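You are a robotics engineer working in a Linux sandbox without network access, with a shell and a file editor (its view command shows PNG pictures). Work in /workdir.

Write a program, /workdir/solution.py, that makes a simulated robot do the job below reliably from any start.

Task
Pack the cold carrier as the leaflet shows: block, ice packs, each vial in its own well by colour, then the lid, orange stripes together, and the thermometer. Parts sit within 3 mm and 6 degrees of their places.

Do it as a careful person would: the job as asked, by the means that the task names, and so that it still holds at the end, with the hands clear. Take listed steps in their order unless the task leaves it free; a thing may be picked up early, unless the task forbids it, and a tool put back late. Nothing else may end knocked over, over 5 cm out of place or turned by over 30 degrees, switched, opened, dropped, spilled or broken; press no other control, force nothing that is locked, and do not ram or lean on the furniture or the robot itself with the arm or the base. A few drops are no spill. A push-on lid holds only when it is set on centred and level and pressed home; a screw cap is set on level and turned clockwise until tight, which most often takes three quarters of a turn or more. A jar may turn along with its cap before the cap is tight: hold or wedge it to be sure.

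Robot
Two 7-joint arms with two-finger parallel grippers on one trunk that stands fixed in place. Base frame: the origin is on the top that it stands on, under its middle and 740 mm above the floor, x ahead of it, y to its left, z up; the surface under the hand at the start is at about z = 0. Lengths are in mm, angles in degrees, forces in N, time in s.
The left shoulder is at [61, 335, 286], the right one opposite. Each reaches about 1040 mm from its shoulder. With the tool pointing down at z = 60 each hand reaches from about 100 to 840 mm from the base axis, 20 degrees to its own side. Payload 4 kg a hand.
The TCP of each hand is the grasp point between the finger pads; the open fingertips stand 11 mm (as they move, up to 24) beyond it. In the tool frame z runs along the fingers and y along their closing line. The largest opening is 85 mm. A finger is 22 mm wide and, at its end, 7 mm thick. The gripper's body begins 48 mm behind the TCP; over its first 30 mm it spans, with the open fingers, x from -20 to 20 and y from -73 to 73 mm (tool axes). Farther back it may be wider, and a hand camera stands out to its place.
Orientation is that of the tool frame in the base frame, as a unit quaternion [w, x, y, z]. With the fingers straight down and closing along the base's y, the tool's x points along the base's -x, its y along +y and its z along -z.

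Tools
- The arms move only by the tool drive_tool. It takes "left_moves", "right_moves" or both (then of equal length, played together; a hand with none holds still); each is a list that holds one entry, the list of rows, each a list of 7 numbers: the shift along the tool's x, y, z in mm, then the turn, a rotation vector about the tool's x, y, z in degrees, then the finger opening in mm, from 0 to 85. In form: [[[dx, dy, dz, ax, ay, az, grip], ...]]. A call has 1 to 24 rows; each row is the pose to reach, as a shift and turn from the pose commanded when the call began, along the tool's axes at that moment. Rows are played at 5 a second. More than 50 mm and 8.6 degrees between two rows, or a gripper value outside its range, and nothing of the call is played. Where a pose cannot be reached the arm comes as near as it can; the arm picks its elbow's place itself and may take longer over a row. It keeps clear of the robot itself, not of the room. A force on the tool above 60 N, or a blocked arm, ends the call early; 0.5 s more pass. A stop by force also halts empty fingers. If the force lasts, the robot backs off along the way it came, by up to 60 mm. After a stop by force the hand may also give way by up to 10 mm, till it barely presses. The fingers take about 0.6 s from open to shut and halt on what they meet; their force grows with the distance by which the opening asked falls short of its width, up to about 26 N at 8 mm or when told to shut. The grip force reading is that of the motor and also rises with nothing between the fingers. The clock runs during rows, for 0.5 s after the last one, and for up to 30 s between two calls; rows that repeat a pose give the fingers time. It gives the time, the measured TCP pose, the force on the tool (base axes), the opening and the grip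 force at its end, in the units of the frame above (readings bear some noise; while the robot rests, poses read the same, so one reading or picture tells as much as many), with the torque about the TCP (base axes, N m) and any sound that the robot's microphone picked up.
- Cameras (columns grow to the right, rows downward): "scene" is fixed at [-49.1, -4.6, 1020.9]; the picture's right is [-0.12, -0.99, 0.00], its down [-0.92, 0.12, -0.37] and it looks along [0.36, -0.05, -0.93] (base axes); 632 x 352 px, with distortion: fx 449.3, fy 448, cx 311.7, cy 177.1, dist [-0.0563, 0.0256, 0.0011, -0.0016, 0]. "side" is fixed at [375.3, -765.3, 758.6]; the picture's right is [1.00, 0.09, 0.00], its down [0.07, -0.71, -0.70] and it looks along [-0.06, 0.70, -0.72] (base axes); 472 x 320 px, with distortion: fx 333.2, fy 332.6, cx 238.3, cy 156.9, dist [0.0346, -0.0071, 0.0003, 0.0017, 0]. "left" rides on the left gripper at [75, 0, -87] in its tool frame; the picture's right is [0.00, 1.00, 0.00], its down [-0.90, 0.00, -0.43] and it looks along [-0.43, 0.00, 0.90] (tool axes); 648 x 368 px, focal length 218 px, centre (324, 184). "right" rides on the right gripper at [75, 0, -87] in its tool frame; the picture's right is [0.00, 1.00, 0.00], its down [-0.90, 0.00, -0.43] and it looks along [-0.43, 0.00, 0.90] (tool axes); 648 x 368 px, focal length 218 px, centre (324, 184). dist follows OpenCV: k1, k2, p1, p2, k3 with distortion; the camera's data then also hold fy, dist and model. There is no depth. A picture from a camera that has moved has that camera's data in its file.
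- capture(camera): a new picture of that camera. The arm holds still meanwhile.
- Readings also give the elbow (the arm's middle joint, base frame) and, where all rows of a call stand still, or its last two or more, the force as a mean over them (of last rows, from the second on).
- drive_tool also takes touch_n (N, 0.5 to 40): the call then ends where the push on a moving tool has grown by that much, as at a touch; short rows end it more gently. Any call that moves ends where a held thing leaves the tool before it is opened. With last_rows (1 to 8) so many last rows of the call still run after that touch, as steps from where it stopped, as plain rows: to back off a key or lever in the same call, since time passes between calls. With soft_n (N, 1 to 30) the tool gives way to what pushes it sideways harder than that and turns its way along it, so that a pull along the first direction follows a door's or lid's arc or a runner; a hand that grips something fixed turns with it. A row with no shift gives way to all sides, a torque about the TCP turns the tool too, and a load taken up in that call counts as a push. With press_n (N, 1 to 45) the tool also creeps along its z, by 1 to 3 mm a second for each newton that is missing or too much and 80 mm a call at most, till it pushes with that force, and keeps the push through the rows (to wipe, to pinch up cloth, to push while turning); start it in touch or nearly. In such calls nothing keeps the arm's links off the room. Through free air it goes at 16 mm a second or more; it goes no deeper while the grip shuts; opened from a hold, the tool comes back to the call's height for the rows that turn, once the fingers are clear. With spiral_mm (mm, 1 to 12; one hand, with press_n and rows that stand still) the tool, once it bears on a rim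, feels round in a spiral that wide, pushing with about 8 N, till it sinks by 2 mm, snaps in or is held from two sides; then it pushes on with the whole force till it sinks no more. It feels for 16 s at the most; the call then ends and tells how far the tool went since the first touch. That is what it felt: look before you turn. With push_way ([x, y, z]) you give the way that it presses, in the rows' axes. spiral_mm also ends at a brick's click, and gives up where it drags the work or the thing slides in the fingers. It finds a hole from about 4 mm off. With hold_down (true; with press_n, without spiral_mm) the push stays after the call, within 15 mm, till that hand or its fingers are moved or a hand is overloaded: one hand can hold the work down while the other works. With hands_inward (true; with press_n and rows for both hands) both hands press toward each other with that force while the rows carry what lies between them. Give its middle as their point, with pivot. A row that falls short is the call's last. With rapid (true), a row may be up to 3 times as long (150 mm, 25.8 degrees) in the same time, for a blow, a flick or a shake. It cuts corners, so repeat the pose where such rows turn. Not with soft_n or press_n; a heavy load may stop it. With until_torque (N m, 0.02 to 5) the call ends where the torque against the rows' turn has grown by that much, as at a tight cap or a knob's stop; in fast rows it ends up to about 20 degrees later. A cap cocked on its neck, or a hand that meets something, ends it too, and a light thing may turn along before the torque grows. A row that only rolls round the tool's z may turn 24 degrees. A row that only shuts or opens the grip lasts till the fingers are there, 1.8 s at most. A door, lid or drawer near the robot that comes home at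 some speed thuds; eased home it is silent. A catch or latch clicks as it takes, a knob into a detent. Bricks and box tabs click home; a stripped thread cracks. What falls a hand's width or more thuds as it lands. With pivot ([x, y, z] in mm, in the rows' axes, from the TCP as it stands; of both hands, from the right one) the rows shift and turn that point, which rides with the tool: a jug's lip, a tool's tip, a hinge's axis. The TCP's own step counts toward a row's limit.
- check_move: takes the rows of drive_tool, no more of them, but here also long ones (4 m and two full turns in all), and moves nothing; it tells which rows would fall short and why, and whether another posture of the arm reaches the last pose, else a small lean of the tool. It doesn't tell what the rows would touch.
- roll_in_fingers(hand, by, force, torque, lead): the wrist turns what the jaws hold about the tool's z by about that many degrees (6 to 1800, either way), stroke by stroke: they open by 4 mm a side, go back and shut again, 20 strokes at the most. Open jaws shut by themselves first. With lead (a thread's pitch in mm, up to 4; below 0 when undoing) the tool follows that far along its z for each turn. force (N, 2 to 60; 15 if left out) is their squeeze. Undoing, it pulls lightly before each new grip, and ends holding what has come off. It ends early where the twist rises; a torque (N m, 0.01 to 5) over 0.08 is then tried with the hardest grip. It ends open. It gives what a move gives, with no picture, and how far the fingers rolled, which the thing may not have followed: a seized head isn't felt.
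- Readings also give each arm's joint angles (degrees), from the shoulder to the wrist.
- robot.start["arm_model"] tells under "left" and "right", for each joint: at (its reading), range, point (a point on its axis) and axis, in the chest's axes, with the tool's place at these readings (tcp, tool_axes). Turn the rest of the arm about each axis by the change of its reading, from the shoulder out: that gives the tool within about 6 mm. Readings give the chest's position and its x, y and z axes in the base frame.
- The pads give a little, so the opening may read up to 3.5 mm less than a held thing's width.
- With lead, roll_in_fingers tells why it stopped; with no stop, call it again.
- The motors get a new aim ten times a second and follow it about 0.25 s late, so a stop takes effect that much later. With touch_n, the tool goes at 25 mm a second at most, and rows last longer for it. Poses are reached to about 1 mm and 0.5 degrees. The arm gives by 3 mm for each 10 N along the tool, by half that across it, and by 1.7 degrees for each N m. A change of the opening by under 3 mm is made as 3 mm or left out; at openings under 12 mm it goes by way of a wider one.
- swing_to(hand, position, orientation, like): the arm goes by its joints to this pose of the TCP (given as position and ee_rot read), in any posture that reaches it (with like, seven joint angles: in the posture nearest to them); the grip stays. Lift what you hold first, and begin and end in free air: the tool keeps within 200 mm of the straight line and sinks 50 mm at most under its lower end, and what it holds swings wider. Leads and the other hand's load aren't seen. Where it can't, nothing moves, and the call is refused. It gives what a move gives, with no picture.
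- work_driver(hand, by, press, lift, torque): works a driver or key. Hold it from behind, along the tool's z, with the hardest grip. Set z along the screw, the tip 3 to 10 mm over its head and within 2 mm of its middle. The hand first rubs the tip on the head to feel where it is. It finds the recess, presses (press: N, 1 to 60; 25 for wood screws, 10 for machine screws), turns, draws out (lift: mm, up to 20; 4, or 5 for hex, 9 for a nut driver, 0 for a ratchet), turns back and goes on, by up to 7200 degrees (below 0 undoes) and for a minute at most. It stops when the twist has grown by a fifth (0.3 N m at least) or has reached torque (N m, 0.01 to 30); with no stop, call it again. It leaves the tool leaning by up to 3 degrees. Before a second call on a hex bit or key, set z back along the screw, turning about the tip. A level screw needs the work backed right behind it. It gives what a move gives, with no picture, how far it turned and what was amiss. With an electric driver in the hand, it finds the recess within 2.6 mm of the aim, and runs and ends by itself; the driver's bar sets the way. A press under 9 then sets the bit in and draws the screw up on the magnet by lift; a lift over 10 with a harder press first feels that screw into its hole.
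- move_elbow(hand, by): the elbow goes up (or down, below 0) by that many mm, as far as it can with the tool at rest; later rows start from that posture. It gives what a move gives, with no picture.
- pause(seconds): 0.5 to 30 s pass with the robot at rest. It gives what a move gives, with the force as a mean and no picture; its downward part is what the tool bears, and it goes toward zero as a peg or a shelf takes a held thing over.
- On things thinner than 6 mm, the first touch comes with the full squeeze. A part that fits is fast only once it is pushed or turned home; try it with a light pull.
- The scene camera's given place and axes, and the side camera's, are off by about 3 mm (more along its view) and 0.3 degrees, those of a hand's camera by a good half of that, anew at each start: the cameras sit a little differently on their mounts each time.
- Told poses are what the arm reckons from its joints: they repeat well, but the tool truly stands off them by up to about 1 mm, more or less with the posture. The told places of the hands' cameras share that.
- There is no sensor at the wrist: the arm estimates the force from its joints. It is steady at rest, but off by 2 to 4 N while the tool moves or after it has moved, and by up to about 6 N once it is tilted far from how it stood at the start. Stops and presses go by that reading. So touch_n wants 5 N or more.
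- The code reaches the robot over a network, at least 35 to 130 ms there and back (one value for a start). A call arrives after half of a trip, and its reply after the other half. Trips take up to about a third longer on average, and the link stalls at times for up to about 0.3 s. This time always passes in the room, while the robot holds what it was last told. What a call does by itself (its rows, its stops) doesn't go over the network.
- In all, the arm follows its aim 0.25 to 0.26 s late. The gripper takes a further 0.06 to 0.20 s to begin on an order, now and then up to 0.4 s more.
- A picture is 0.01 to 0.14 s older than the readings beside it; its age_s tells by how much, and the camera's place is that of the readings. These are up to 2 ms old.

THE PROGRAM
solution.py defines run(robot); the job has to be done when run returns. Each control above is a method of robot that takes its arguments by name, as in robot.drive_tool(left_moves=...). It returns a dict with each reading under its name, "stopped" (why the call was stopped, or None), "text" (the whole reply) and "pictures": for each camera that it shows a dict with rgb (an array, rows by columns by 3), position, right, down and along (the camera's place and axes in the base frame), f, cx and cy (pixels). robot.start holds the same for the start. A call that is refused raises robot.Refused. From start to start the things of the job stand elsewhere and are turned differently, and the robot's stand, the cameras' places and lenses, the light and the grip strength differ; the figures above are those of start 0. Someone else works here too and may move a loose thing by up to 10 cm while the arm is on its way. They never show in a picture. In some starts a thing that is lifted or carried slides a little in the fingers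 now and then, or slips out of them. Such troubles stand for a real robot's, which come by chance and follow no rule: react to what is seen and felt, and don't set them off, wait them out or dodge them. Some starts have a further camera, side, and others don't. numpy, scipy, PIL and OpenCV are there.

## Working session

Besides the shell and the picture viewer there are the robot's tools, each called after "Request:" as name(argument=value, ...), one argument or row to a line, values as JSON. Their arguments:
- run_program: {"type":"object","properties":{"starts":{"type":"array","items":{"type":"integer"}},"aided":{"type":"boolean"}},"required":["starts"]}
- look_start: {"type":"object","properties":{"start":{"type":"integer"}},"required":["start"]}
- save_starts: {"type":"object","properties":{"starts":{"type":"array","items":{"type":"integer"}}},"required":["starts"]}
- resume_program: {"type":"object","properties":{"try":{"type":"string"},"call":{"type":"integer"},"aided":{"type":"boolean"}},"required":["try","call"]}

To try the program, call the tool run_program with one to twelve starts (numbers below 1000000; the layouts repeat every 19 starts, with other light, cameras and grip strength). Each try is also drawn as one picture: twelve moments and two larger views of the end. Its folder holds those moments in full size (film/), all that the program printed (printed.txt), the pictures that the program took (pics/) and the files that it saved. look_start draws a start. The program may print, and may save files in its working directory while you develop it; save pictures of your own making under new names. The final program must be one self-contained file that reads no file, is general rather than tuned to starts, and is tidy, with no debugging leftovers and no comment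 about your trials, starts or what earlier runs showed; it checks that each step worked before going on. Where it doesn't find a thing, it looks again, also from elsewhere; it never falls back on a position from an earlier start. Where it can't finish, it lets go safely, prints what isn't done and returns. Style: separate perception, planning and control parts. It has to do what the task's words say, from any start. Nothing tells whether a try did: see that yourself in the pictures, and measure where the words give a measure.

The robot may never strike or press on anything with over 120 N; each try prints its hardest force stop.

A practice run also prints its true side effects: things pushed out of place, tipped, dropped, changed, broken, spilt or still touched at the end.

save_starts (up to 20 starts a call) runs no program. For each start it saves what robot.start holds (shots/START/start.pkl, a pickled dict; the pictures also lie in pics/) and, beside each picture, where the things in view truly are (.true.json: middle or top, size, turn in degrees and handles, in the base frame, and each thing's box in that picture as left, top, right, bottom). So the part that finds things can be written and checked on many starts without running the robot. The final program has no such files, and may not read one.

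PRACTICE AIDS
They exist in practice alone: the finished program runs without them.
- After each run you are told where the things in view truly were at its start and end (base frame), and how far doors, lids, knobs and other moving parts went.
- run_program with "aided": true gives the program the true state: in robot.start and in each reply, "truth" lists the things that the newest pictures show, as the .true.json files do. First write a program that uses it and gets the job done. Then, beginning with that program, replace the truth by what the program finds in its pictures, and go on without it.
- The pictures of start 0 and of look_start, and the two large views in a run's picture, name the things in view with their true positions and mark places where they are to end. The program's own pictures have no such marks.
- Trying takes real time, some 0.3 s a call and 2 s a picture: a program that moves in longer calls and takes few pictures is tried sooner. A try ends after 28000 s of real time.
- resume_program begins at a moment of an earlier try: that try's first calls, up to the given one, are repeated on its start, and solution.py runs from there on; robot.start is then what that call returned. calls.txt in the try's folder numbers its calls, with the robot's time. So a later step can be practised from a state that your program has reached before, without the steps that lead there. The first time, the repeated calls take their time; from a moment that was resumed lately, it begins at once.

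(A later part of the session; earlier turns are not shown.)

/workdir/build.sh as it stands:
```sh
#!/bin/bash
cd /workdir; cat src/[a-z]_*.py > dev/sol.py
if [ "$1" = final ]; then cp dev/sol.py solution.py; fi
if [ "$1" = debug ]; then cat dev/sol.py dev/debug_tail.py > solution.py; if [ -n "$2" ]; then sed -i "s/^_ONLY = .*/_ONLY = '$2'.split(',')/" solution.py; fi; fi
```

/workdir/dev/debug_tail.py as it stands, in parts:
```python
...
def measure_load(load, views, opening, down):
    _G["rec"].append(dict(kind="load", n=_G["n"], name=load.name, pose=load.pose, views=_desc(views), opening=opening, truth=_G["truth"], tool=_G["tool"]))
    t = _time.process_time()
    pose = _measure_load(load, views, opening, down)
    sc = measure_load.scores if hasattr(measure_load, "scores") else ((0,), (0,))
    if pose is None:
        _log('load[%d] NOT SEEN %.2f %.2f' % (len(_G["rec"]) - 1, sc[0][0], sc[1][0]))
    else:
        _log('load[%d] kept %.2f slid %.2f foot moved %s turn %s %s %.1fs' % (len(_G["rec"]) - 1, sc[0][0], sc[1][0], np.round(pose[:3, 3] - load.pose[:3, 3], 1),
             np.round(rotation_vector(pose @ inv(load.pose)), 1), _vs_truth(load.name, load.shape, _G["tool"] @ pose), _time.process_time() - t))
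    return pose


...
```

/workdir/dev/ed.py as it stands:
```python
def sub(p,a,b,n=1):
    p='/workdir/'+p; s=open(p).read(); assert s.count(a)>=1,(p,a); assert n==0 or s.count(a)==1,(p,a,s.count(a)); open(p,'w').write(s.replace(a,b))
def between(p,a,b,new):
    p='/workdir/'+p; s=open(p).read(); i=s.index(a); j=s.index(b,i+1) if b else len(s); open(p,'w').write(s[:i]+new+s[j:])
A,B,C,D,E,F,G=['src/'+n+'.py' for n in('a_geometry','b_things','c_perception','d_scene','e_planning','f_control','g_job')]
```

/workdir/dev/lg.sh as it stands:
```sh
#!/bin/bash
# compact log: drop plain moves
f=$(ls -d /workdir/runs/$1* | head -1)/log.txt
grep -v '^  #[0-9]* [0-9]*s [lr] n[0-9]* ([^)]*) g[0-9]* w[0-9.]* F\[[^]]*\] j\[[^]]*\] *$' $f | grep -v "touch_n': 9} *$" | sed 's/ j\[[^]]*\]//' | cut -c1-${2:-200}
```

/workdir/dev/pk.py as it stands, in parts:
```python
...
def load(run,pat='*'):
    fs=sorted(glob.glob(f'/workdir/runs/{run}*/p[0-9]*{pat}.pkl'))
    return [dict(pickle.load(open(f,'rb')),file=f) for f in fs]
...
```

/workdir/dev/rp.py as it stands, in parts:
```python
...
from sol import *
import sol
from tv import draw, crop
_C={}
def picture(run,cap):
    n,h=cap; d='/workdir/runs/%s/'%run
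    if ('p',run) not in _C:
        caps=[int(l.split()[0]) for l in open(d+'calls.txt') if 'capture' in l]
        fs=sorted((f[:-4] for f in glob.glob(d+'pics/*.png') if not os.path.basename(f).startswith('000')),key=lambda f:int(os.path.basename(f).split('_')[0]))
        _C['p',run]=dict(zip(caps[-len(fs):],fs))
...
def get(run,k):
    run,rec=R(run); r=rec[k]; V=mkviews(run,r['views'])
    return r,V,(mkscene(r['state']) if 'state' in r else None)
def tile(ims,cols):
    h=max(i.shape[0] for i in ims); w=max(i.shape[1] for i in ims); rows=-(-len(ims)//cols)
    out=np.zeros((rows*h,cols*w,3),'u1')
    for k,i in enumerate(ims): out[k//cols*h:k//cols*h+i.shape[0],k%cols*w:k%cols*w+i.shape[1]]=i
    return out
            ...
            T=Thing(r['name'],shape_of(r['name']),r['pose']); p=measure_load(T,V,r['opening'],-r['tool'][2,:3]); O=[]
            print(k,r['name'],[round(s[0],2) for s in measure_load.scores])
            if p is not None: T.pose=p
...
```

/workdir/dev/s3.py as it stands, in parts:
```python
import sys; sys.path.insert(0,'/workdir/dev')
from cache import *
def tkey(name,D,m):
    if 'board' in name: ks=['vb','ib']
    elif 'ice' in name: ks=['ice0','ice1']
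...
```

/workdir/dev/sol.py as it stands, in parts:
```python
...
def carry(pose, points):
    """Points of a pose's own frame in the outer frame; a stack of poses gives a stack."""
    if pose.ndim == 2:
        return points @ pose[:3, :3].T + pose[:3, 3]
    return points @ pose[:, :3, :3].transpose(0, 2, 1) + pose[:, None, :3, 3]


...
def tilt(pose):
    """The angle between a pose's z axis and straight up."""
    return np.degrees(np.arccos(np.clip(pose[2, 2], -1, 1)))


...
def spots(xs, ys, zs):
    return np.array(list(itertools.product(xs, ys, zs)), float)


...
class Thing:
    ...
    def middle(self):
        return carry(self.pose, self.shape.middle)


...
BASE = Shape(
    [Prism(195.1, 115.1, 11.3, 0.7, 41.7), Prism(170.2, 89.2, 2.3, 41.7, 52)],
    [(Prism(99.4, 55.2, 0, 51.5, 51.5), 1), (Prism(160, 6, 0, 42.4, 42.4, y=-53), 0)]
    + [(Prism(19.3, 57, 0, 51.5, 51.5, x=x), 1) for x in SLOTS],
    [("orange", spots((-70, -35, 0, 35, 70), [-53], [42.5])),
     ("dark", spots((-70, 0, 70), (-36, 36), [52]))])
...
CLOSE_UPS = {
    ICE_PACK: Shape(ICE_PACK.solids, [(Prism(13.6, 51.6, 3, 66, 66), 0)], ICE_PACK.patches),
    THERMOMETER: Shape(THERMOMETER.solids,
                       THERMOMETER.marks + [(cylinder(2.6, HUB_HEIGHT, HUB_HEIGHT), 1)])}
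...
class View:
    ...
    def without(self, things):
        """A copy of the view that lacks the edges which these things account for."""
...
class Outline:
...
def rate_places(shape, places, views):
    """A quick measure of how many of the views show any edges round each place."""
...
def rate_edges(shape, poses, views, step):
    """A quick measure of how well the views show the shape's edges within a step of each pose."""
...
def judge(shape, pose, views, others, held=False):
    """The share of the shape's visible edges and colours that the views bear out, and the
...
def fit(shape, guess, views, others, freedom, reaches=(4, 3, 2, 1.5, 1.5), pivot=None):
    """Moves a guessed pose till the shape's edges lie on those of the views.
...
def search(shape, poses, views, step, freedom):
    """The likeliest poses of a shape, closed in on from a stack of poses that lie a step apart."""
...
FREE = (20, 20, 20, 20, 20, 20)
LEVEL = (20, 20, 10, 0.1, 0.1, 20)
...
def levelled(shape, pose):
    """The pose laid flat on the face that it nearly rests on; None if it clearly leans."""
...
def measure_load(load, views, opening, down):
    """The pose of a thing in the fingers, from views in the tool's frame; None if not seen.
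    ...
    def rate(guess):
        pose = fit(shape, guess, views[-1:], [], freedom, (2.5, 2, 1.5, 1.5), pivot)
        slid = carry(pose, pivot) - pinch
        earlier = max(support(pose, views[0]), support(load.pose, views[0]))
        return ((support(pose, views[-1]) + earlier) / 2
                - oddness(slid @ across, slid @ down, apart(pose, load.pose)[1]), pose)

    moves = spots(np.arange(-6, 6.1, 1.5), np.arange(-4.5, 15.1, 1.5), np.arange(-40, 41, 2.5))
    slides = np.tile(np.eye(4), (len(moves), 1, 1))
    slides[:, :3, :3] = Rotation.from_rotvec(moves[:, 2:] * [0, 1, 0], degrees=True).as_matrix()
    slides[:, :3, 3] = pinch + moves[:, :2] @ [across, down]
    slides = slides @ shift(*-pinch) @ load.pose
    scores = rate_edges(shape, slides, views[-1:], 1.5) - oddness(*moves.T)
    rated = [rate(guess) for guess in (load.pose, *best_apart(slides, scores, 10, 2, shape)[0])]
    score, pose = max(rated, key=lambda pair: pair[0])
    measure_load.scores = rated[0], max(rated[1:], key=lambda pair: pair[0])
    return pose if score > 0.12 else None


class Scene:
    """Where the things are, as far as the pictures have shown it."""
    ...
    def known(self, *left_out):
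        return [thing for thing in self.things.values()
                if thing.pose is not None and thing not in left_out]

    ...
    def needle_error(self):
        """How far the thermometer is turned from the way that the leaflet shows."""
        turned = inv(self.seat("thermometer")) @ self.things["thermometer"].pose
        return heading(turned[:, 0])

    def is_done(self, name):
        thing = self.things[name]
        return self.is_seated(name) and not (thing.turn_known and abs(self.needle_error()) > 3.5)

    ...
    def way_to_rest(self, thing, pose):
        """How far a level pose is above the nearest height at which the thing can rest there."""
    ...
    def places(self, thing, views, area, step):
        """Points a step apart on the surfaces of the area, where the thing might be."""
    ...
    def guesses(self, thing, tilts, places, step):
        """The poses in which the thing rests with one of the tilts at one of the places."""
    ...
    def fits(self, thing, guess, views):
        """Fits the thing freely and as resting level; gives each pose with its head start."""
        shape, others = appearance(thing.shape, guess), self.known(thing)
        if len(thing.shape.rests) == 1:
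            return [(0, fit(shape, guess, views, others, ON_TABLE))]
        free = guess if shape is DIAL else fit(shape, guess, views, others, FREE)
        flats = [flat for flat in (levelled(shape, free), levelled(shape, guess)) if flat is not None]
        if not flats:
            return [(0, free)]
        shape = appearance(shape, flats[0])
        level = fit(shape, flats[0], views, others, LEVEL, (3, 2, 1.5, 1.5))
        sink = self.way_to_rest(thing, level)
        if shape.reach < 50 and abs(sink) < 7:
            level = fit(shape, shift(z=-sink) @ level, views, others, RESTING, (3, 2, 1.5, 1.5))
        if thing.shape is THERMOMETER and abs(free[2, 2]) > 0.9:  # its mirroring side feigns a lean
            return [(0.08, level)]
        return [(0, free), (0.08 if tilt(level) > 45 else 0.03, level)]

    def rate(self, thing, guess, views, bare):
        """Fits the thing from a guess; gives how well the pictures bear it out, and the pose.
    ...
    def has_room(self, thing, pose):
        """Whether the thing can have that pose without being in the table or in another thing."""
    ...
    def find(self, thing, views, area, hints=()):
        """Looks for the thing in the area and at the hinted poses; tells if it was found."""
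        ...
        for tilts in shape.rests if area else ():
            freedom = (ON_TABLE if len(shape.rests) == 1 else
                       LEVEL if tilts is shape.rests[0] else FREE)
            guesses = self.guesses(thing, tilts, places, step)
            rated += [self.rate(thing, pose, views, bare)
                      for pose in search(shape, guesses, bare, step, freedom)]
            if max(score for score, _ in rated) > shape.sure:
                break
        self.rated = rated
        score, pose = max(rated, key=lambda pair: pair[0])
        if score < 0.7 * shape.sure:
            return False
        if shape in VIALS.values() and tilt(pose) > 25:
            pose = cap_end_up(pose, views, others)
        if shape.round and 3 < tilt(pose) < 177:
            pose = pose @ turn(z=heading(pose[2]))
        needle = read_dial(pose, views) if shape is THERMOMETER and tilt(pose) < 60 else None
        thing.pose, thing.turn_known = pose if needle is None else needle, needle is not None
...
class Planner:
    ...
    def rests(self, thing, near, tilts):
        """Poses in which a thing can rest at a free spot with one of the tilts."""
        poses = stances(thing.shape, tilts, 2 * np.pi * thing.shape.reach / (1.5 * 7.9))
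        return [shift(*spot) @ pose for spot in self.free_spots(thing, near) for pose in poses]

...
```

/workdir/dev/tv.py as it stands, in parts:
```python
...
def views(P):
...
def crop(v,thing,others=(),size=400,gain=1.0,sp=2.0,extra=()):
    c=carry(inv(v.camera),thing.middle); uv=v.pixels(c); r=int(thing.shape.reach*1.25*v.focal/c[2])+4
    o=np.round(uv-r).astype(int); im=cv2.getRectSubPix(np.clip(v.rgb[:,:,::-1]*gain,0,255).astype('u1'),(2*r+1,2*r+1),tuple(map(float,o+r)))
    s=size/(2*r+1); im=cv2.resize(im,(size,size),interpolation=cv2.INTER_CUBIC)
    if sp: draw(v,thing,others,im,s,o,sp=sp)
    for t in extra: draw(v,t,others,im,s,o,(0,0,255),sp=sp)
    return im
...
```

View /workdir/view/rp.png

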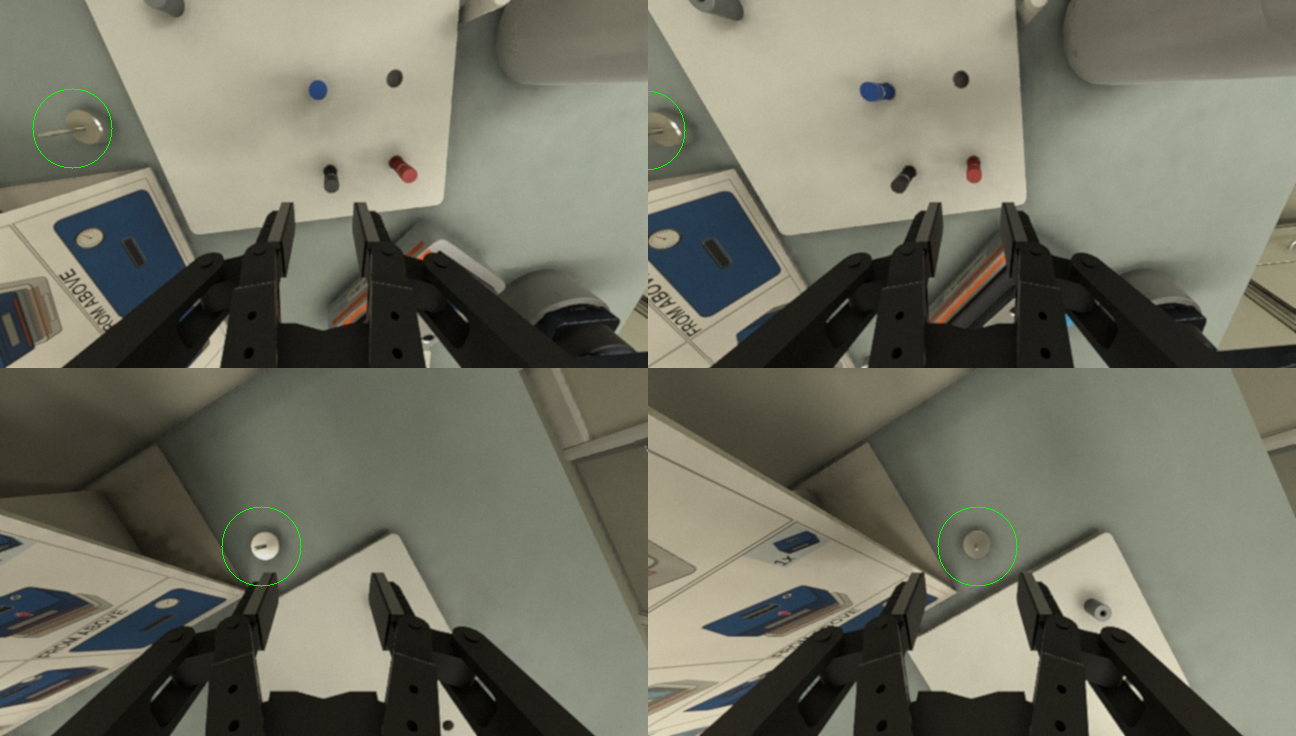

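```bash
cd /workdir/dev; export OMP_NUM_THREADS=1 OPENBLAS_NUM_THREADS=1; cat > t1.py <<'E'
from rp import *
r,V,S=get('025_start104',69)
th=S.things['thermometer']; O=S.known(th); bare=[v.without(O) for v in V]
T=np.array([483.5,-308,0])
step=np.clip(round(th.shape.reach / 6), 5, 20); print(step, r['area'], th.refuted, [v.distance for v in V])
pl=S.places(th,bare,r['area'],step); print(len(pl), np.sort(norm(pl[:,:2]-T[:2],axis=1))[:3])
allp=spots(np.arange(400,600,5),np.arange(-420,-200,5),[0]); b=rate_places(th.shape,allp+[0,0,15],bare); print(b.max(), allp[b.argmax()], b[norm(allp-T,axis=1).argmin()])
G=S.guesses(th,th.shape.rests[0],pl,step); sc=rate_edges(th.shape,G,bare,step)
m=carry(G,th.shape.middle[None])[:,0]; near=(norm(m[:,:2]-T[:2],axis=1)<5)&(G[:,2,2]<0)
print(sc.max(), sc[near], [(sc>s).sum() for s in sc[near]])
F=search(th.shape,G,bare,step,LEVEL)
for p in F: print(carry(p,th.shape.middle).round(), round(tilt(p)), round(S.rate(th,p,V,bare)[0],2))
E
python t1.py
```

```text
5 (np.float64(380.18118715160125), np.float64(610.1811871516013), np.float64(-421.8909934444722), np.float64(-191.8909934444722)) [] [np.float64(250.53347872518964), np.float64(251.2329317067259)]
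838 [2.01402229 3.49920195 4.23865783]
0.8695652173913044 [ 435. -370.    0.] 0.8695652173913044
0.5207223790850772 [0.28078999 0.29204165 0.52072238] [np.int64(2), np.int64(1), np.int64(0)]
[ 484. -307.   21.] 180 0.0
[ 375. -377.   25.] 0 0.28
[ 380. -380.   42.] 180 0.21
[ 486. -312.   24.] 0 0.21
[ 381. -379.   31.] 0 0.13
[ 483. -319.   25.] 0 0.2
[ 477. -316.   23.] 0 0.23
[ 485. -314.   23.] 180 0.18
[ 454. -283.   21.] 180 0.05
[ 496. -312.   21.] 180 0.14
[ 380. -402.   25.] 0 0.12
[ 579. -189.   27.] 0 0.0
[ 592. -268.   27.] 0 0.14
[ 494. -277.   18.] 180 0.02
```

```bash
cd /workdir/dev; export OMP_NUM_THREADS=1 OPENBLAS_NUM_THREADS=1; cat >> t1.py <<'E'
print('--')
g=F[0]; sh=th.shape
def d(p): return carry(p,sh.middle).round(1), round(tilt(p),1)
free=fit(sh,g,V,O,FREE); print(d(g),d(free))
fl=levelled(sh,free); print(fl is None)
fl=fl if fl is not None else levelled(sh,g)
lv=fit(sh,fl,V,O,LEVEL,(3,2,1.5,1.5)); print(d(lv),S.way_to_rest(th,lv))
print([(b,d(p),S.has_room(th,p)) for b,p in S.fits(th,g,V)])
E
python t1.py | sed -n '/--/,$p'
```

```text
--
(array([ 483.9, -307.4,   20.8]), np.float64(180.0)) (array([ 484.1, -307.1,   16. ]), np.float64(178.1))
False
(array([ 484.2, -306.8,   15.3]), np.float64(180.0)) -8.94934305056971
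[(0.08, (array([ 484.2, -306.8,   15.3]), np.float64(180.0)), np.False_)]
```

```bash
cd /workdir/dev; export OMP_NUM_THREADS=1 OPENBLAS_NUM_THREADS=1; cat > e1.py <<'E'
from ed import *
sub(D,'shape.reach < 50 and abs(sink) < 7','shape.reach < 50 and sink < 7')
sub(D,'abs(self.needle_error()) > 3.5','abs(self.needle_error()) > 3')
E
python e1.py; cd ..; ./build.sh; cd dev; python - <<'E'
from rp import *
for k in (39,69):
    r,V,S=get('025_start104',k); th=S.things['thermometer']; O=S.known(th); bare=[v.without(O) for v in V]
    print(S.rate(th,th.pose,V,bare)[0], S.find(th,V,r['area'],r['hints']), th.middle, tilt(th.pose), max(s for s,_ in S.rated))
E
cat fe.py | head -30
```

```text
0.17564340246034188 True [ 495.18118715 -306.89099344   23.68470753] 89.99904416700373 0.45054982974281993
0.06651461769166746 True [ 483.52067836 -308.18089815   24.2487102 ] 179.98966057351817 0.5176803724951615
"""Replays the close finds of small things in runs; prints outliers and rms by kind."""
from rp import *
import collections
CLS={"base":"cold carrier base","block":"cold block","lid":"cold carrier lid","thermometer":"dial thermometer"}
st=collections.defaultdict(list); only=os.environ.get('ONLY','vial,ice,therm').split(',')
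for pat in sys.argv[1:]:
  for d in sorted(glob.glob('/workdir/runs/%s*'%pat)):
    if not os.path.exists(d+'/rec.pkl'): continue
    run,rec=R(os.path.basename(d))
    for k,r in enumerate(rec):
        if r['kind']!='find' or len(r['views'])>5 or not any(o in r['name'] for o in only): continue
        n=r['name']; cls=CLS.get(n,'frozen vial' if 'vial' in n else 'ice pack')
        tr=[t for t in r['truth'] if t['name']==cls and 'centre' in t]
        if not tr: continue
        r,V,S=get(run,k); th=S.things[n]
        ok=S.find(th,V,r['area'],r['hints']); sc,p=max(S.rated,key=lambda q:q[0])
        if ok: p=th.pose
        m=carry(p,np.array([0,0,{'frozen vial':25,'ice pack':33,'dial thermometer':24}.get(cls,th.shape.middle[2])]))
        t=min(tr,key=lambda t:norm(m-t['centre'])); e=m-t['centre']; st[cls].append(e)
        if norm(e)>2.6 or not ok or th.doubtful: print(run,k,n,len(V),ok,'%.2f'%sc,'err',e.round(1),'tilt %.0f'%tilt(p),t.get('tilt'),flush=True)
for c,e in st.items(): e=np.array(e); e=e[norm(e,axis=1)<6]; print(c,len(e),'rms',np.sqrt((e**2).mean(0)).round(2))
```

```bash
cd /workdir/dev; export OMP_NUM_THREADS=1 OPENBLAS_NUM_THREADS=1; cat > e1.py <<'E'
from ed import *
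sub(D,'        self.rated = rated\n','')
sub(D,'    measure_load.scores = rated[0], max(rated[1:], key=lambda pair: pair[0])\n','')
sub('dev/rp.py','_C={}\n','''_C={}
import patch
''')
sub('dev/s3.py','from cache import *\n','from cache import *\nimport patch\n')
sub('dev/rp.py',"print(k,r['name'],[round(s[0],2) for s in measure_load.scores])","print(k,r['name'],p is not None)")
open('/workdir/dev/patch.py','w').write('''import sol
_find,_rate=sol.Scene.find,sol.Scene.rate
def find(self,*a,**k):
    self.rated=[]; return _find(self,*a,**k)
def rate(self,*a,**k):
    r=_rate(self,*a,**k); self.__dict__.setdefault('rated',[]).append(r); return r
sol.Scene.find,sol.Scene.rate=find,rate
''')
sub('dev/debug_tail.py','''    sc = measure_load.scores if hasattr(measure_load, "scores") else ((0,), (0,))
''','''    sc = [(0 if p is None else judge(CLOSE_UPS.get(load.shape, load.shape), p, views[-1:], [], held=True)[0],) for p in (load.pose, pose)]
''')
E
python e1.py; cd ..; ./build.sh debug; awk 'length>110' dev/sol.py | wc -l; awk 'length>100' dev/sol.py | wc -l; python -m pyflakes dev/sol.py 2>&1 | head; python - <<'E'
import re
s=open('/workdir/dev/sol.py').read()
for n in set(re.findall(r'^(?:def|class) (\w+)',s,re.M)+re.findall(r'^    def (\w+)',s,re.M)+re.findall(r'\b[A-Z][A-Z_]{2,}\b',s)):
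    if len(re.findall(r'\b'+n+r'\b',s))<2: print(n,end=' ')
E
cd dev; python fe.py 025 019 2>&1 | tail -22
```

```text
3
50
python3.13: No module named pyflakes
run TCP __post_init__ INTER_LINEAR INTER_NEAREST 019_start100 33 first ice pack 2 True 0.26 err [-0.4 -0.5  1.1] tilt 1 0
019_start100 34 first ice pack 2 True 0.26 err [-0.4 -0.5  1.1] tilt 1 0
019_start100 38 second ice pack 4 False 0.08 err [93.2 -0.8 76.5] tilt 90 0
019_start100 41 second ice pack 4 False 0.12 err [ 154.3 -122.1   76.5] tilt 90 0
019_start100 43 second ice pack 2 True 0.33 err [ 0.3 -0.  -0.3] tilt 1 0
019_start100 47 second ice pack 2 True 0.33 err [0.5 0.  0.9] tilt 1 0
019_start100 48 second ice pack 2 True 0.33 err [0.5 0.  0.9] tilt 1 0
019_start100 49 second ice pack 4 True 0.58 err [ 0.7 -0.1  4.9] tilt 3 0
019_start100 51 second ice pack 4 True 0.56 err [ 0.9 -0.5  4.8] tilt 3 0
019_start100 52 second ice pack 2 True 0.34 err [ 0.1  0.3 -1.1] tilt 0 0
019_start100 53 second ice pack 4 True 0.55 err [0.4 0.7 5.9] tilt 3 0
019_start100 54 second ice pack 2 False 0.21 err [0.  0.4 6.7] tilt 0 0
019_start100 55 second ice pack 4 True 0.57 err [0.7 1.  5.2] tilt 3 0
019_start100 56 second ice pack 2 False 0.25 err [ 0.6 -0.3  1.5] tilt 1 0
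019_start100 57 second ice pack 4 True 0.58 err [0.6 0.2 4.6] tilt 3 0
019_start100 58 second ice pack 2 True 0.32 err [-0.6 -0.   0.8] tilt 2 0
019_start100 59 second ice pack 4 True 0.58 err [-0.2  0.5  5.8] tilt 0 0
019_start100 60 second ice pack 2 True 0.27 err [ 0.2  0.2 -1.1] tilt 0 0
019_start102 31 thermometer 2 True 0.41 err [ 1.  10.9 24.3] tilt 180 0
ice pack 73 rms [0.6  0.8  1.87]
frozen vial 132 rms [0.58 0.84 0.69]
dial thermometer 32 rms [0.55 0.91 0.67]
```

Request:
run_program(
  starts=[112,113,114,115,116,117],
  aided=true,
)

```text
start 112: the program ran to its end; ended at 506 s after 393 calls; force stops 0; side effects: none; picture: runs/026_start112/film.png
truly, at the start (base frame, mm): cold carrier base middle [201.0, -31.0, 26.0], turned -33.0 degrees; cold block middle [394.0, -275.0, 37.0], turned 95.0 degrees; cold carrier lid middle [325.0, 232.0, 63.0], turned -92.0 degrees; frozen vial middle [262.0, -233.0, 29.0], turned -90.0 degrees; frozen vial middle [262.0, -308.0, 29.0], turned -90.0 degrees; frozen vial middle [262.0, -383.0, 29.0], turned -90.0 degrees; frozen vial middle [197.0, -233.0, 29.0], turned -90.0 degrees; frozen vial middle [197.0, -308.0, 29.0], turned -90.0 degrees; frozen vial middle [220.0, -446.0, 25.0], turned -9.0 degrees; ice pack middle [206.0, 275.0, 37.0], turned -91.0 degrees; ice pack middle [204.0, 175.0, 37.0], turned -91.0 degrees; dial thermometer middle [362.0, -383.0, 28.0], turned -90.0 degrees; cold carrier leaflet middle [548.0, -65.0, 133.0], turned -90.0 degrees; vial board middle [287.0, -308.0, 19.0], turned -90.0 degrees; ice pack board middle [285.0, 223.0, 8.0], turned -91.0 degrees
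truly, at the end (base frame, mm): cold carrier base middle [201.0, -31.0, 26.0], turned -33.0 degrees; cold block middle [202.0, -31.0, 45.0], turned 147.0 degrees; cold carrier lid middle [202.0, -31.0, 89.0], turned -33.0 degrees; frozen vial middle [194.0, -42.0, 65.0], turned -58.0 degrees; frozen vial middle [223.0, -61.0, 65.0], turned -50.0 degrees; frozen vial middle [181.0, 0.0, 65.0], turned -17.0 degrees; frozen vial middle [209.0, -19.0, 65.0], turned -84.0 degrees; frozen vial middle [238.0, -38.0, 65.0], turned -75.0 degrees; frozen vial middle [166.0, -23.0, 65.0], turned 79.0 degrees; ice pack middle [259.0, -69.0, 49.0], turned -33.0 degrees; ice pack middle [144.0, 5.0, 49.0], turned 147.0 degrees; dial thermometer middle [268.0, -33.0, 102.0], turned -34.0 degrees; teal t-shirt middle [304.0, 480.0, 49.0], its own corners (two of the hem, then the upper outer ends) [[313.0, 387.0, 10.0], [285.0, 490.0, 7.0], [434.0, 399.0, 17.0], [244.0, 412.0, 6.0]], the middle of its top edge [336.0, 589.0, 10.0], 12% lying open; laundry basket middle [327.0, 488.0, 43.0], turned 0.0 degrees; vial board middle [287.0, -308.0, 19.0], turned -90.0 degrees
Trying again: the first ice pack can't be put in the way it is held.
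The carrier is packed.
calls 393 time 506.4 cpu 82

start 113: the program ran to its end; ended at 540 s after 398 calls; force stops 0; side effects: none; picture: runs/026_start113/film.png
truly, at the start (base frame, mm): cold carrier base middle [328.0, 190.0, 26.0], turned -175.0 degrees; cold block middle [436.0, 20.0, 37.0], turned 97.0 degrees; cold carrier lid middle [447.0, 408.0, 63.0], turned -90.0 degrees; frozen vial middle [362.0, -33.0, 29.0], turned -90.0 degrees; frozen vial middle [362.0, -108.0, 29.0], turned -90.0 degrees; frozen vial middle [362.0, -183.0, 29.0], turned -90.0 degrees; frozen vial middle [297.0, -33.0, 29.0], turned -90.0 degrees; frozen vial middle [297.0, -108.0, 29.0], turned -90.0 degrees; frozen vial middle [297.0, -183.0, 29.0], turned -90.0 degrees; ice pack middle [307.0, 458.0, 37.0], turned -90.0 degrees; ice pack middle [307.0, 358.0, 37.0], turned -90.0 degrees; dial thermometer middle [606.0, -153.0, 24.0], turned -62.0 degrees; vial board middle [387.0, -108.0, 19.0], turned -90.0 degrees; ice pack board middle [387.0, 408.0, 8.0], turned -90.0 degrees; teal t-shirt middle [404.0, 680.0, 49.0], its own corners (two of the hem, then the upper outer ends) [[413.0, 587.0, 10.0], [385.0, 690.0, 7.0], [534.0, 599.0, 17.0], [344.0, 612.0, 6.0]], the middle of its top edge [436.0, 789.0, 10.0], 12% lying open; cold carrier leaflet middle [644.0, 150.0, 133.0], turned -90.0 degrees
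truly, at the end (base frame, mm): cold carrier base middle [328.0, 190.0, 26.0], turned -175.0 degrees; cold block middle [328.0, 190.0, 45.0], turned -176.0 degrees; cold carrier lid middle [329.0, 190.0, 89.0], turned -175.0 degrees; frozen vial middle [327.0, 204.0, 65.0], turned -69.0 degrees; frozen vial middle [294.0, 201.0, 65.0], turned -76.0 degrees; frozen vial middle [363.0, 178.0, 65.0], turned -58.0 degrees; frozen vial middle [330.0, 175.0, 65.0], turned -60.0 degrees; frozen vial middle [295.0, 173.0, 65.0], turned -52.0 degrees; frozen vial middle [361.0, 206.0, 65.0], turned -63.0 degrees; ice pack middle [395.0, 195.0, 49.0], turned -175.0 degrees; ice pack middle [260.0, 184.0, 49.0], turned -175.0 degrees; dial thermometer middle [276.0, 151.0, 102.0], turned -175.0 degrees; teal t-shirt middle [404.0, 680.0, 49.0], its own corners (two of the hem, then the upper outer ends) [[413.0, 587.0, 10.0], [385.0, 690.0, 7.0], [534.0, 599.0, 17.0], [344.0, 612.0, 6.0]], the middle of its top edge [436.0, 789.0, 10.0], 12% lying open; laundry basket middle [427.0, 688.0, 43.0], turned 0.0 degrees; ice pack board middle [387.0, 408.0, 8.0], turned -90.0 degrees
The carrier is packed.
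calls 398 time 539.5 cpu 86

start 114: the program ran to its end; ended at 496 s after 362 calls; force stops 0; side effects: none; picture: runs/026_start114/film.png
truly, at the start (base frame, mm): cold carrier base middle [408.0, -63.0, 26.0], turned 1.0 degrees; cold block middle [458.0, -204.0, 37.0], turned 87.0 degrees; cold carrier lid middle [447.0, 208.0, 63.0], turned -90.0 degrees; frozen vial middle [362.0, -233.0, 29.0], turned -90.0 degrees; frozen vial middle [362.0, -308.0, 29.0], turned -90.0 degrees; frozen vial middle [337.0, -446.0, 25.0], turned 2.0 degrees; frozen vial middle [297.0, -233.0, 29.0], turned -90.0 degrees; frozen vial middle [240.0, -323.0, 25.0], turned 106.0 degrees; frozen vial middle [251.0, -446.0, 25.0], turned -2.0 degrees; ice pack middle [307.0, 258.0, 37.0], turned -90.0 degrees; ice pack middle [307.0, 158.0, 37.0], turned -90.0 degrees; dial thermometer middle [462.0, -383.0, 28.0], turned -90.0 degrees; vial board middle [387.0, -308.0, 19.0], turned -90.0 degrees; cold carrier leaflet middle [644.0, -50.0, 133.0], turned -90.0 degrees; ice pack board middle [387.0, 208.0, 8.0], turned -90.0 degrees
truly, at the end (base frame, mm): cold carrier base middle [408.0, -63.0, 26.0], turned 1.0 degrees; cold block middle [408.0, -63.0, 45.0], turned 0.0 degrees; cold carrier lid middle [409.0, -62.0, 89.0], turned 1.0 degrees; frozen vial middle [408.0, -76.0, 65.0], turned -74.0 degrees; frozen vial middle [442.0, -76.0, 65.0], turned -37.0 degrees; frozen vial middle [374.0, -49.0, 65.0], turned 46.0 degrees; frozen vial middle [408.0, -49.0, 65.0], turned -69.0 degrees; frozen vial middle [441.0, -48.0, 65.0], turned 124.0 degrees; frozen vial middle [374.0, -77.0, 65.0], turned 102.0 degrees; ice pack middle [340.0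, -64.0, 49.0], turned -179.0 degrees; dial thermometer middle [465.0, -27.0, 102.0], turned 0.0 degrees; teal t-shirt middle [404.0, 480.0, 49.0], its own corners (two of the hem, then the upper outer ends) [[413.0, 387.0, 10.0], [385.0, 490.0, 7.0], [534.0, 399.0, 17.0], [344.0, 412.0, 6.0]], the middle of its top edge [436.0, 589.0, 10.0], 12% lying open; laundry basket middle [427.0, 488.0, 43.0], turned 0.0 degrees; vial board middle [387.0, -308.0, 19.0], turned -90.0 degrees
The carrier is packed.
calls 362 time 496.4 cpu 71

start 115: the program ran to its end; ended at 443 s after 346 calls; force stops 0; side effects: none; picture: runs/026_start115/film.png
truly, at the start (base frame, mm): cold carrier base middle [445.0, 147.0, 26.0], turned 101.0 degrees; cold block middle [450.0, -17.0, 37.0], turned -170.0 degrees; cold carrier lid middle [447.0, 408.0, 63.0], turned -90.0 degrees; frozen vial middle [362.0, -33.0, 29.0], turned -90.0 degrees; frozen vial middle [362.0, -108.0, 29.0], turned -90.0 degrees; frozen vial middle [362.0, -183.0, 29.0], turned -90.0 degrees; frozen vial middle [297.0, -33.0, 29.0], turned -90.0 degrees; frozen vial middle [297.0, -108.0, 29.0], turned -90.0 degrees; frozen vial middle [191.0, -167.0, 25.0], turned 2.0 degrees; ice pack middle [307.0, 458.0, 37.0], turned -90.0 degrees; ice pack middle [307.0, 358.0, 37.0], turned -90.0 degrees; dial thermometer middle [462.0, -183.0, 28.0], turned -90.0 degrees; ice pack board middle [387.0, 408.0, 8.0], turned -90.0 degrees; vial board middle [387.0, -108.0, 19.0], turned -90.0 degrees; cold carrier leaflet middle [644.0, 150.0, 133.0], turned -90.0 degrees; teal t-shirt middle [404.0, 680.0, 49.0], its own corners (two of the hem, then the upper outer ends) [[413.0, 587.0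, 10.0], [385.0, 690.0, 7.0], [534.0, 599.0, 17.0], [344.0, 612.0, 6.0]], the middle of its top edge [436.0, 789.0, 10.0], 12% lying open
truly, at the end (base frame, mm): cold carrier base middle [445.0, 147.0, 26.0], turned 101.0 degrees; cold block middle [446.0, 146.0, 45.0], turned -79.0 degrees; cold carrier lid middle [446.0, 148.0, 89.0], turned 101.0 degrees; frozen vial middle [460.0, 149.0, 65.0], turned -58.0 degrees; frozen vial middle [454.0, 182.0, 65.0], turned -38.0 degrees; frozen vial middle [438.0, 110.0, 65.0], turned -84.0 degrees; frozen vial middle [432.0, 144.0, 65.0], turned -57.0 degrees; frozen vial middle [426.0, 177.0, 65.0], turned -82.0 degrees; frozen vial middle [465.0, 116.0, 65.0], turned 58.0 degrees; ice pack middle [457.0, 79.0, 49.0], turned -79.0 degrees; ice pack middle [432.0, 213.0, 49.0], turned -79.0 degrees; dial thermometer middle [462.0, -183.0, 28.0], turned -90.0 degrees; teal t-shirt middle [404.0, 680.0, 49.0], its own corners (two of the hem, then the upper outer ends) [[413.0, 587.0, 10.0], [385.0, 690.0, 7.0], [534.0, 599.0, 17.0], [344.0, 612.0, 6.0]], the middle of its top edge [436.0, 789.0, 10.0], 12% lying open; laundry basket middle [427.0, 688.0, 43.0], turned 0.0 degrees; ice pack board middle [387.0, 408.0, 8.0], turned -90.0 degrees
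Trying again: the carrier is not to be seen.
While putting things right, there is no place for the lid.
While putting things right, there is no place for the lid.
While putting things right, there is no place for the lid.
While putting things right, there is no place for the lid.
While putting things right, there is no place for the lid.
While putting things right, there is no place for the lid.
Stopped: the left hand can't be cleared. Not done: lid, thermometer.
calls 346 time 442.6 cpu 66

start 116: the program ran to its end; ended at 582 s after 421 calls; force stops 0; side effects: none; picture: runs/026_start116/film.png
truly, at the start (base frame, mm): cold carrier base middle [422.0, 193.0, 26.0], turned -2.0 degrees; cold block middle [450.0, -43.0, 37.0], turned 138.0 degrees; cold carrier lid middle [446.0, 419.0, 63.0], turned -91.0 degrees; frozen vial middle [362.0, -33.0, 29.0], turned -90.0 degrees; frozen vial middle [362.0, -108.0, 29.0], turned -90.0 degrees; frozen vial middle [362.0, -183.0, 29.0], turned -90.0 degrees; frozen vial middle [297.0, -33.0, 29.0], turned -90.0 degrees; frozen vial middle [222.0, -98.0, 6.0], turned 101.0 degrees; frozen vial middle [196.0, -181.0, 25.0], turned -135.0 degrees; ice pack middle [307.0, 471.0, 37.0], turned -91.0 degrees; ice pack middle [306.0, 371.0, 37.0], turned -91.0 degrees; dial thermometer middle [390.0, -278.0, 24.0], turned 44.0 degrees; teal t-shirt middle [404.0, 680.0, 49.0], its own corners (two of the hem, then the upper outer ends) [[413.0, 587.0, 10.0], [385.0, 690.0, 7.0], [534.0, 599.0, 17.0], [344.0, 612.0, 6.0]], the middle of its top edge [436.0, 789.0, 10.0], 12% lying open; vial board middle [387.0, -108.0, 19.0], turned -90.0 degrees; laundry basket middle [427.0, 688.0, 43.0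], turned 0.0 degrees; ice pack board middle [386.0, 420.0, 8.0], turned -91.0 degrees
truly, at the end (base frame, mm): cold carrier base middle [421.0, 194.0, 26.0], turned -2.0 degrees; cold block middle [422.0, 193.0, 45.0], turned 179.0 degrees; cold carrier lid middle [422.0, 194.0, 89.0], turned -2.0 degrees; frozen vial middle [421.0, 179.0, 65.0], turned -65.0 degrees; frozen vial middle [455.0, 179.0, 65.0], turned -65.0 degrees; frozen vial middle [388.0, 208.0, 65.0], turned -53.0 degrees; frozen vial middle [422.0, 207.0, 65.0], turned -45.0 degrees; ice pack middle [490.0, 191.0, 49.0], turned 178.0 degrees; ice pack middle [354.0, 196.0, 49.0], turned 178.0 degrees; dial thermometer middle [479.0, 227.0, 102.0], turned -2.0 degrees; teal t-shirt middle [404.0, 680.0, 49.0], its own corners (two of the hem, then the upper outer ends) [[413.0, 587.0, 10.0], [385.0, 690.0, 7.0], [534.0, 599.0, 17.0], [344.0, 612.0, 6.0]], the middle of its top edge [436.0, 789.0, 10.0], 12% lying open; laundry basket middle [427.0, 688.0, 43.0], turned 0.0 degrees; ice pack board middle [386.0, 420.0, 8.0], turned -91.0 degrees
The carrier is packed.
calls 421 time 582.4 cpu 99

start 117: the program ran to its end; ended at 583 s after 425 calls; force stops 0; side effects: none; picture: runs/026_start117/film.png
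truly, at the start (base frame, mm): cold carrier base middle [324.0, -65.0, 26.0], turned 7.0 degrees; cold block middle [435.0, -230.0, 37.0], turned 78.0 degrees; cold carrier lid middle [440.0, 214.0, 63.0], turned -90.0 degrees; frozen vial middle [362.0, -233.0, 29.0], turned -90.0 degrees; frozen vial middle [362.0, -308.0, 29.0], turned -90.0 degrees; frozen vial middle [362.0, -383.0, 29.0], turned -90.0 degrees; frozen vial middle [297.0, -233.0, 29.0], turned -90.0 degrees; frozen vial middle [297.0, -308.0, 29.0], turned -90.0 degrees; frozen vial middle [344.0, -447.0, 25.0], turned 108.0 degrees; ice pack middle [300.0, 264.0, 37.0], turned -90.0 degrees; ice pack middle [300.0, 164.0, 37.0], turned -90.0 degrees; dial thermometer middle [540.0, -506.0, 24.0], turned 20.0 degrees; cold carrier leaflet middle [644.0, -50.0, 133.0], turned -90.0 degrees; ice pack board middle [380.0, 214.0, 8.0], turned -90.0 degrees; vial board middle [387.0, -308.0, 19.0], turned -90.0 degrees
truly, at the end (base frame, mm): cold carrier base middle [324.0, -65.0, 26.0], turned 7.0 degrees; cold block middle [325.0, -65.0, 45.0], turned 7.0 degrees; cold carrier lid middle [324.0, -65.0, 89.0], turned 6.0 degrees; frozen vial middle [326.0, -79.0, 65.0], turned -50.0 degrees; frozen vial middle [360.0, -75.0, 65.0], turned -38.0 degrees; frozen vial middle [289.0, -54.0, 65.0], turned -45.0 degrees; frozen vial middle [322.0, -51.0, 65.0], turned -64.0 degrees; frozen vial middle [357.0, -47.0, 65.0], turned -59.0 degrees; frozen vial middle [293.0, -83.0, 65.0], turned -178.0 degrees; ice pack middle [391.0, -57.0, 49.0], turned -174.0 degrees; ice pack middle [257.0, -73.0, 49.0], turned 7.0 degrees; dial thermometer middle [375.0, -24.0, 102.0], turned 6.0 degrees;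 teal t-shirt middle [404.0, 480.0, 49.0], its own corners (two of the hem, then the upper outer ends) [[413.0, 387.0, 10.0], [385.0, 490.0, 7.0], [534.0, 399.0, 17.0], [344.0, 412.0, 6.0]], the middle of its top edge [436.0, 589.0, 10.0], 12% lying open; laundry basket middle [427.0, 488.0, 43.0], turned 0.0 degrees; vial board middle [387.0, -308.0, 19.0], turned -90.0 degrees
The carrier is packed.
calls 425 time 582.7 cpu 91
```

```bash
cd /workdir/dev; ./lg.sh 026_start115 170 | sed -n '/carry_out lid/,$p' | head -30; ./lg.sh 026_start114 170 | grep "find.*ice pack"| tail -4;  ./lg.sh 026_start116 170 | grep "find.*\(white\|yellow\)"; ./lg.sh 026_start112 170 | grep -B5 -A3 "can't be put"
```

```text
== carry_out lid
== inspect left lid 
find[60] lid ok 0.70/0.17 hint 0.70 [448.0,406.7,62.2 t0.1 y-90.3] err(1.0,-1.3,-0.8) true t0 y-90.0  0.6s
== pick left lid c11 pick(448.0,406.8,113.2 l0 y-90) place(446.0,146.1,138.6 l0 y101) o38/30
== insert left lid
load[61] kept 0.61 slid 0.63 foot moved [ 0.  -0.1 -0. ] turn [0.  0.1 0. ] [445.5,146.0,153.6 t0.2 y100.3] err(0.5,-1.0,-0.4) true t0 y100.0 0.1s
find[62] base NOT FOUND 0.31/0.22 hint 0.22 [442.5,156.5,26.9 t0.0 y100.6] err(-2.5,9.5,0.9) true t0 y101.0  0.4s
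load[63] kept 0.60 slid 0.62 foot moved [-0. -0.  0.] turn [0. 0. 0.] [446.1,145.9,192.4 t0.2 y100.7] err(0.1,-1.1,-0.6) true t0 y101.0 0.1s
find[64] base NOT FOUND 0.26/0.21 hint 0.26 [448.2,144.6,23.8 t0.2 y100.6] err(3.2,-2.4,-2.2) true t0 y101.0  0.4s
load[65] kept 0.61 slid 0.64 foot moved [-0.2  0.  -0.1] turn [ 0.  -0.1  0. ] [445.3,146.4,262.8 t0.2 y100.6] err(0.3,-0.6,-1.2) true t0 y101.0 0.1s
find[66] base ok 0.57/0.39 hint 0.57 [446.2,146.1,26.1 t0.2 y100.7] err(1.2,-0.9,0.1) true t0 y101.0  0.4s
load[67] kept 0.65 slid 0.64 foot moved [ 0.1 -0.   0. ] turn [ 0.   0.1 -0. ] [446.3,146.2,153.1 t0.3 y100.8] err(0.3,-0.8,-0.9) true t0 y101.0 0.1s
find[68] base NOT FOUND 0.28/0.22 hint 0.28 [445.2,144.7,26.9 t0.1 y100.6] err(0.2,-2.3,0.9) true t0 y101.0  0.5s
!! MISHAP the carrier is not to be seen
== recover 
!! MISHAP there is no place for the lid
!! MISHAP there is no place for the lid
!! MISHAP there is no place for the lid
!! MISHAP there is no place for the lid
!! MISHAP there is no place for the lid
!! MISHAP there is no place for the lid
== leave 
  #342 436s l n23 (445.6,147.5,150.1 l0 y101) g0 w16.1 F[1, 0, 1] {'touch_n': 6} STOP row 7 (left hand): touch
== let_go left 
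find[20] first ice pack ok 0.56/0.46 hint 0.56 [306.2,158.0,36.6 t0.0 y-90.0] err(-0.8,0.0,-0.4) true t0 y-90.0  0.6s
find[24] first ice pack ok 0.71/0.00 hint 0.71 [339.5,-64.4,49.6 t0.9 y-178.8] err(-0.5,-0.4,0.6) true t0 y-179.0  0.1s
find[25] second ice pack ok 0.67/0.40 hint 0.67 [306.1,257.6,36.7 t0.0 y-89.9] err(-0.9,-0.4,-0.3) true t0 y-90.0  0.6s
find[29] second ice pack ok 0.71/0.00 hint 0.71 [475.1,-61.5,48.0 t0.5 y-179.4] err(-0.9,0.5,-1.0) true t0 y-180.0  0.1s
find[10] yellow vial ok 0.53/-0.00 hint 0.00 [195.1,-180.4,25.8 t0.0 y-5.2] err(-0.9,0.6,0.8) true t0 y-135.0  0.9s
find[14] white vial ok 0.39/0.19 hint 0.00 [220.5,-98.0,6.5 t89.9 y10.5] err(-1.5,0.0,0.5) true t89 y101.0 DOUBT  13.9s
find[40] white vial ok 0.51/0.22 hint 0.51 [219.7,-98.4,6.0 t90.0 y10.5] err(-2.3,-0.4,-0.0) true t89 y101.0  1.1s
find[41] white vial ok 0.51/0.16 hint 0.51 [220.1,-98.5,6.0 t90.0 y10.4] err(-1.9,-0.5,-0.0) true t89 y101.0  1.1s
find[45] white vial ok 0.57/0.00 hint 0.57 [455.2,207.5,65.2 t0.0 y-105.8] err(-0.8,-0.5,0.2) true t0 y42.0  0.1s
find[46] yellow vial ok 0.57/0.00 hint 0.56 [194.9,-180.8,26.0 t1.8 y-5.2] err(-1.1,0.2,1.0) true t0 y-135.0  0.3s
find[50] yellow vial ok 0.56/0.00 hint 0.56 [388.1,180.9,64.5 t4.8 y47.9] err(1.1,1.9,-0.5) true t0 y-86.0  0.1s
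find[20] first ice pack ok 0.56/0.40 hint 0.55 [204.1,174.6,35.8 t0.0 y-90.3] err(0.1,-0.4,-1.2) true t0 y-91.0  0.6s
== pick right first ice pack c37 pick(204.1,174.6,78.6 l0 y-0) place(144.0,5.9,91.6 l0 y-123) o40/32
== insert right first ice pack
load[21] kept 0.22 slid 0.59 foot moved [ 0.3  0.  -2.1] turn [0.  0.3 0. ] [144.8,5.7,111.9 t0.4 y146.9] err(0.8,0.7,0.9) true t0 y147.0 0.1s
find[22] base ok 0.60/0.19 hint 0.59 [201.5,-31.1,26.2 t0.1 y-32.9] err(0.5,-0.1,0.2) true t0 y-33.0  0.6s
!! MISHAP the first ice pack can't be put in the way it is held
== recover 
== set_down right c1 pick(144.7,5.9,213.0 l0 y-123) place(400.1,-500.0,73.8 l0 y135) o0/32
  #100 143s r n24 (399.9,-500.5,74.5 l0 y135) g0 w18.0 F[-1, 0, 3] {'touch_n': 6} STOP row 11 (right hand): touch
```

```bash
cd /workdir/dev; export OMP_NUM_THREADS=1 OPENBLAS_NUM_THREADS=1; cat > t1.py <<'E'
from rp import *
ims=[]
r,V,S=get('026_start115',68); th=S.things['base']; O=S.known(th)
for v in V:
    im=v.rgb.astype('u1').copy(); im[v.clear==0]=(im[v.clear==0]*0.6+[0,60,0]).astype('u1')
    ims.append(im[:,:,::-1]); print(np.round(judge(BASE,th.pose,[v],O),2))
print(np.round(judge(BASE,th.pose,V,O),2))
ims.append(crop(V[0],th,O,368))
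cv2.imwrite('/workdir/view/rp.png',tile(ims,2))
E
python t1.py; grep -h "find.* base " ../runs/02[456]*/log.txt | awk '{print $4}' | cut -d/ -f1 | sort -n | head -30 | tr '\n' ' '; for d in ../runs/02[456]*; do sed -n '/insert .* lid/,/let_go/p' $d/log.txt | grep "find.* base" | awk '{printf "%s ", $4}'; done
```

```text
[2.7000e-01 9.1000e-01 6.4529e+02]
[0. 1. 0.]
[0. 1. 0.]
[2.7000e-01 9.1000e-01 6.4529e+02]
FOUND FOUND FOUND 0.31 0.32 0.39 0.40 0.40 0.41 0.44 0.45 0.46 0.46 0.47 0.47 0.47 0.47 0.47 0.48 0.48 0.48 0.48 0.49 0.49 0.50 0.50 0.50 0.50 0.50 0.50 0.47/0.35 0.44/0.21 0.54/0.39 0.55/0.31 0.46/0.16 0.32/0.31 0.39/0.17 0.31/0.28 0.48/0.37 0.46/0.10 0.41/0.24 0.40/0.37 FOUND FOUND 0.57/0.39 FOUND 0.53/0.37 0.59/0.43 0.45/0.38 
```

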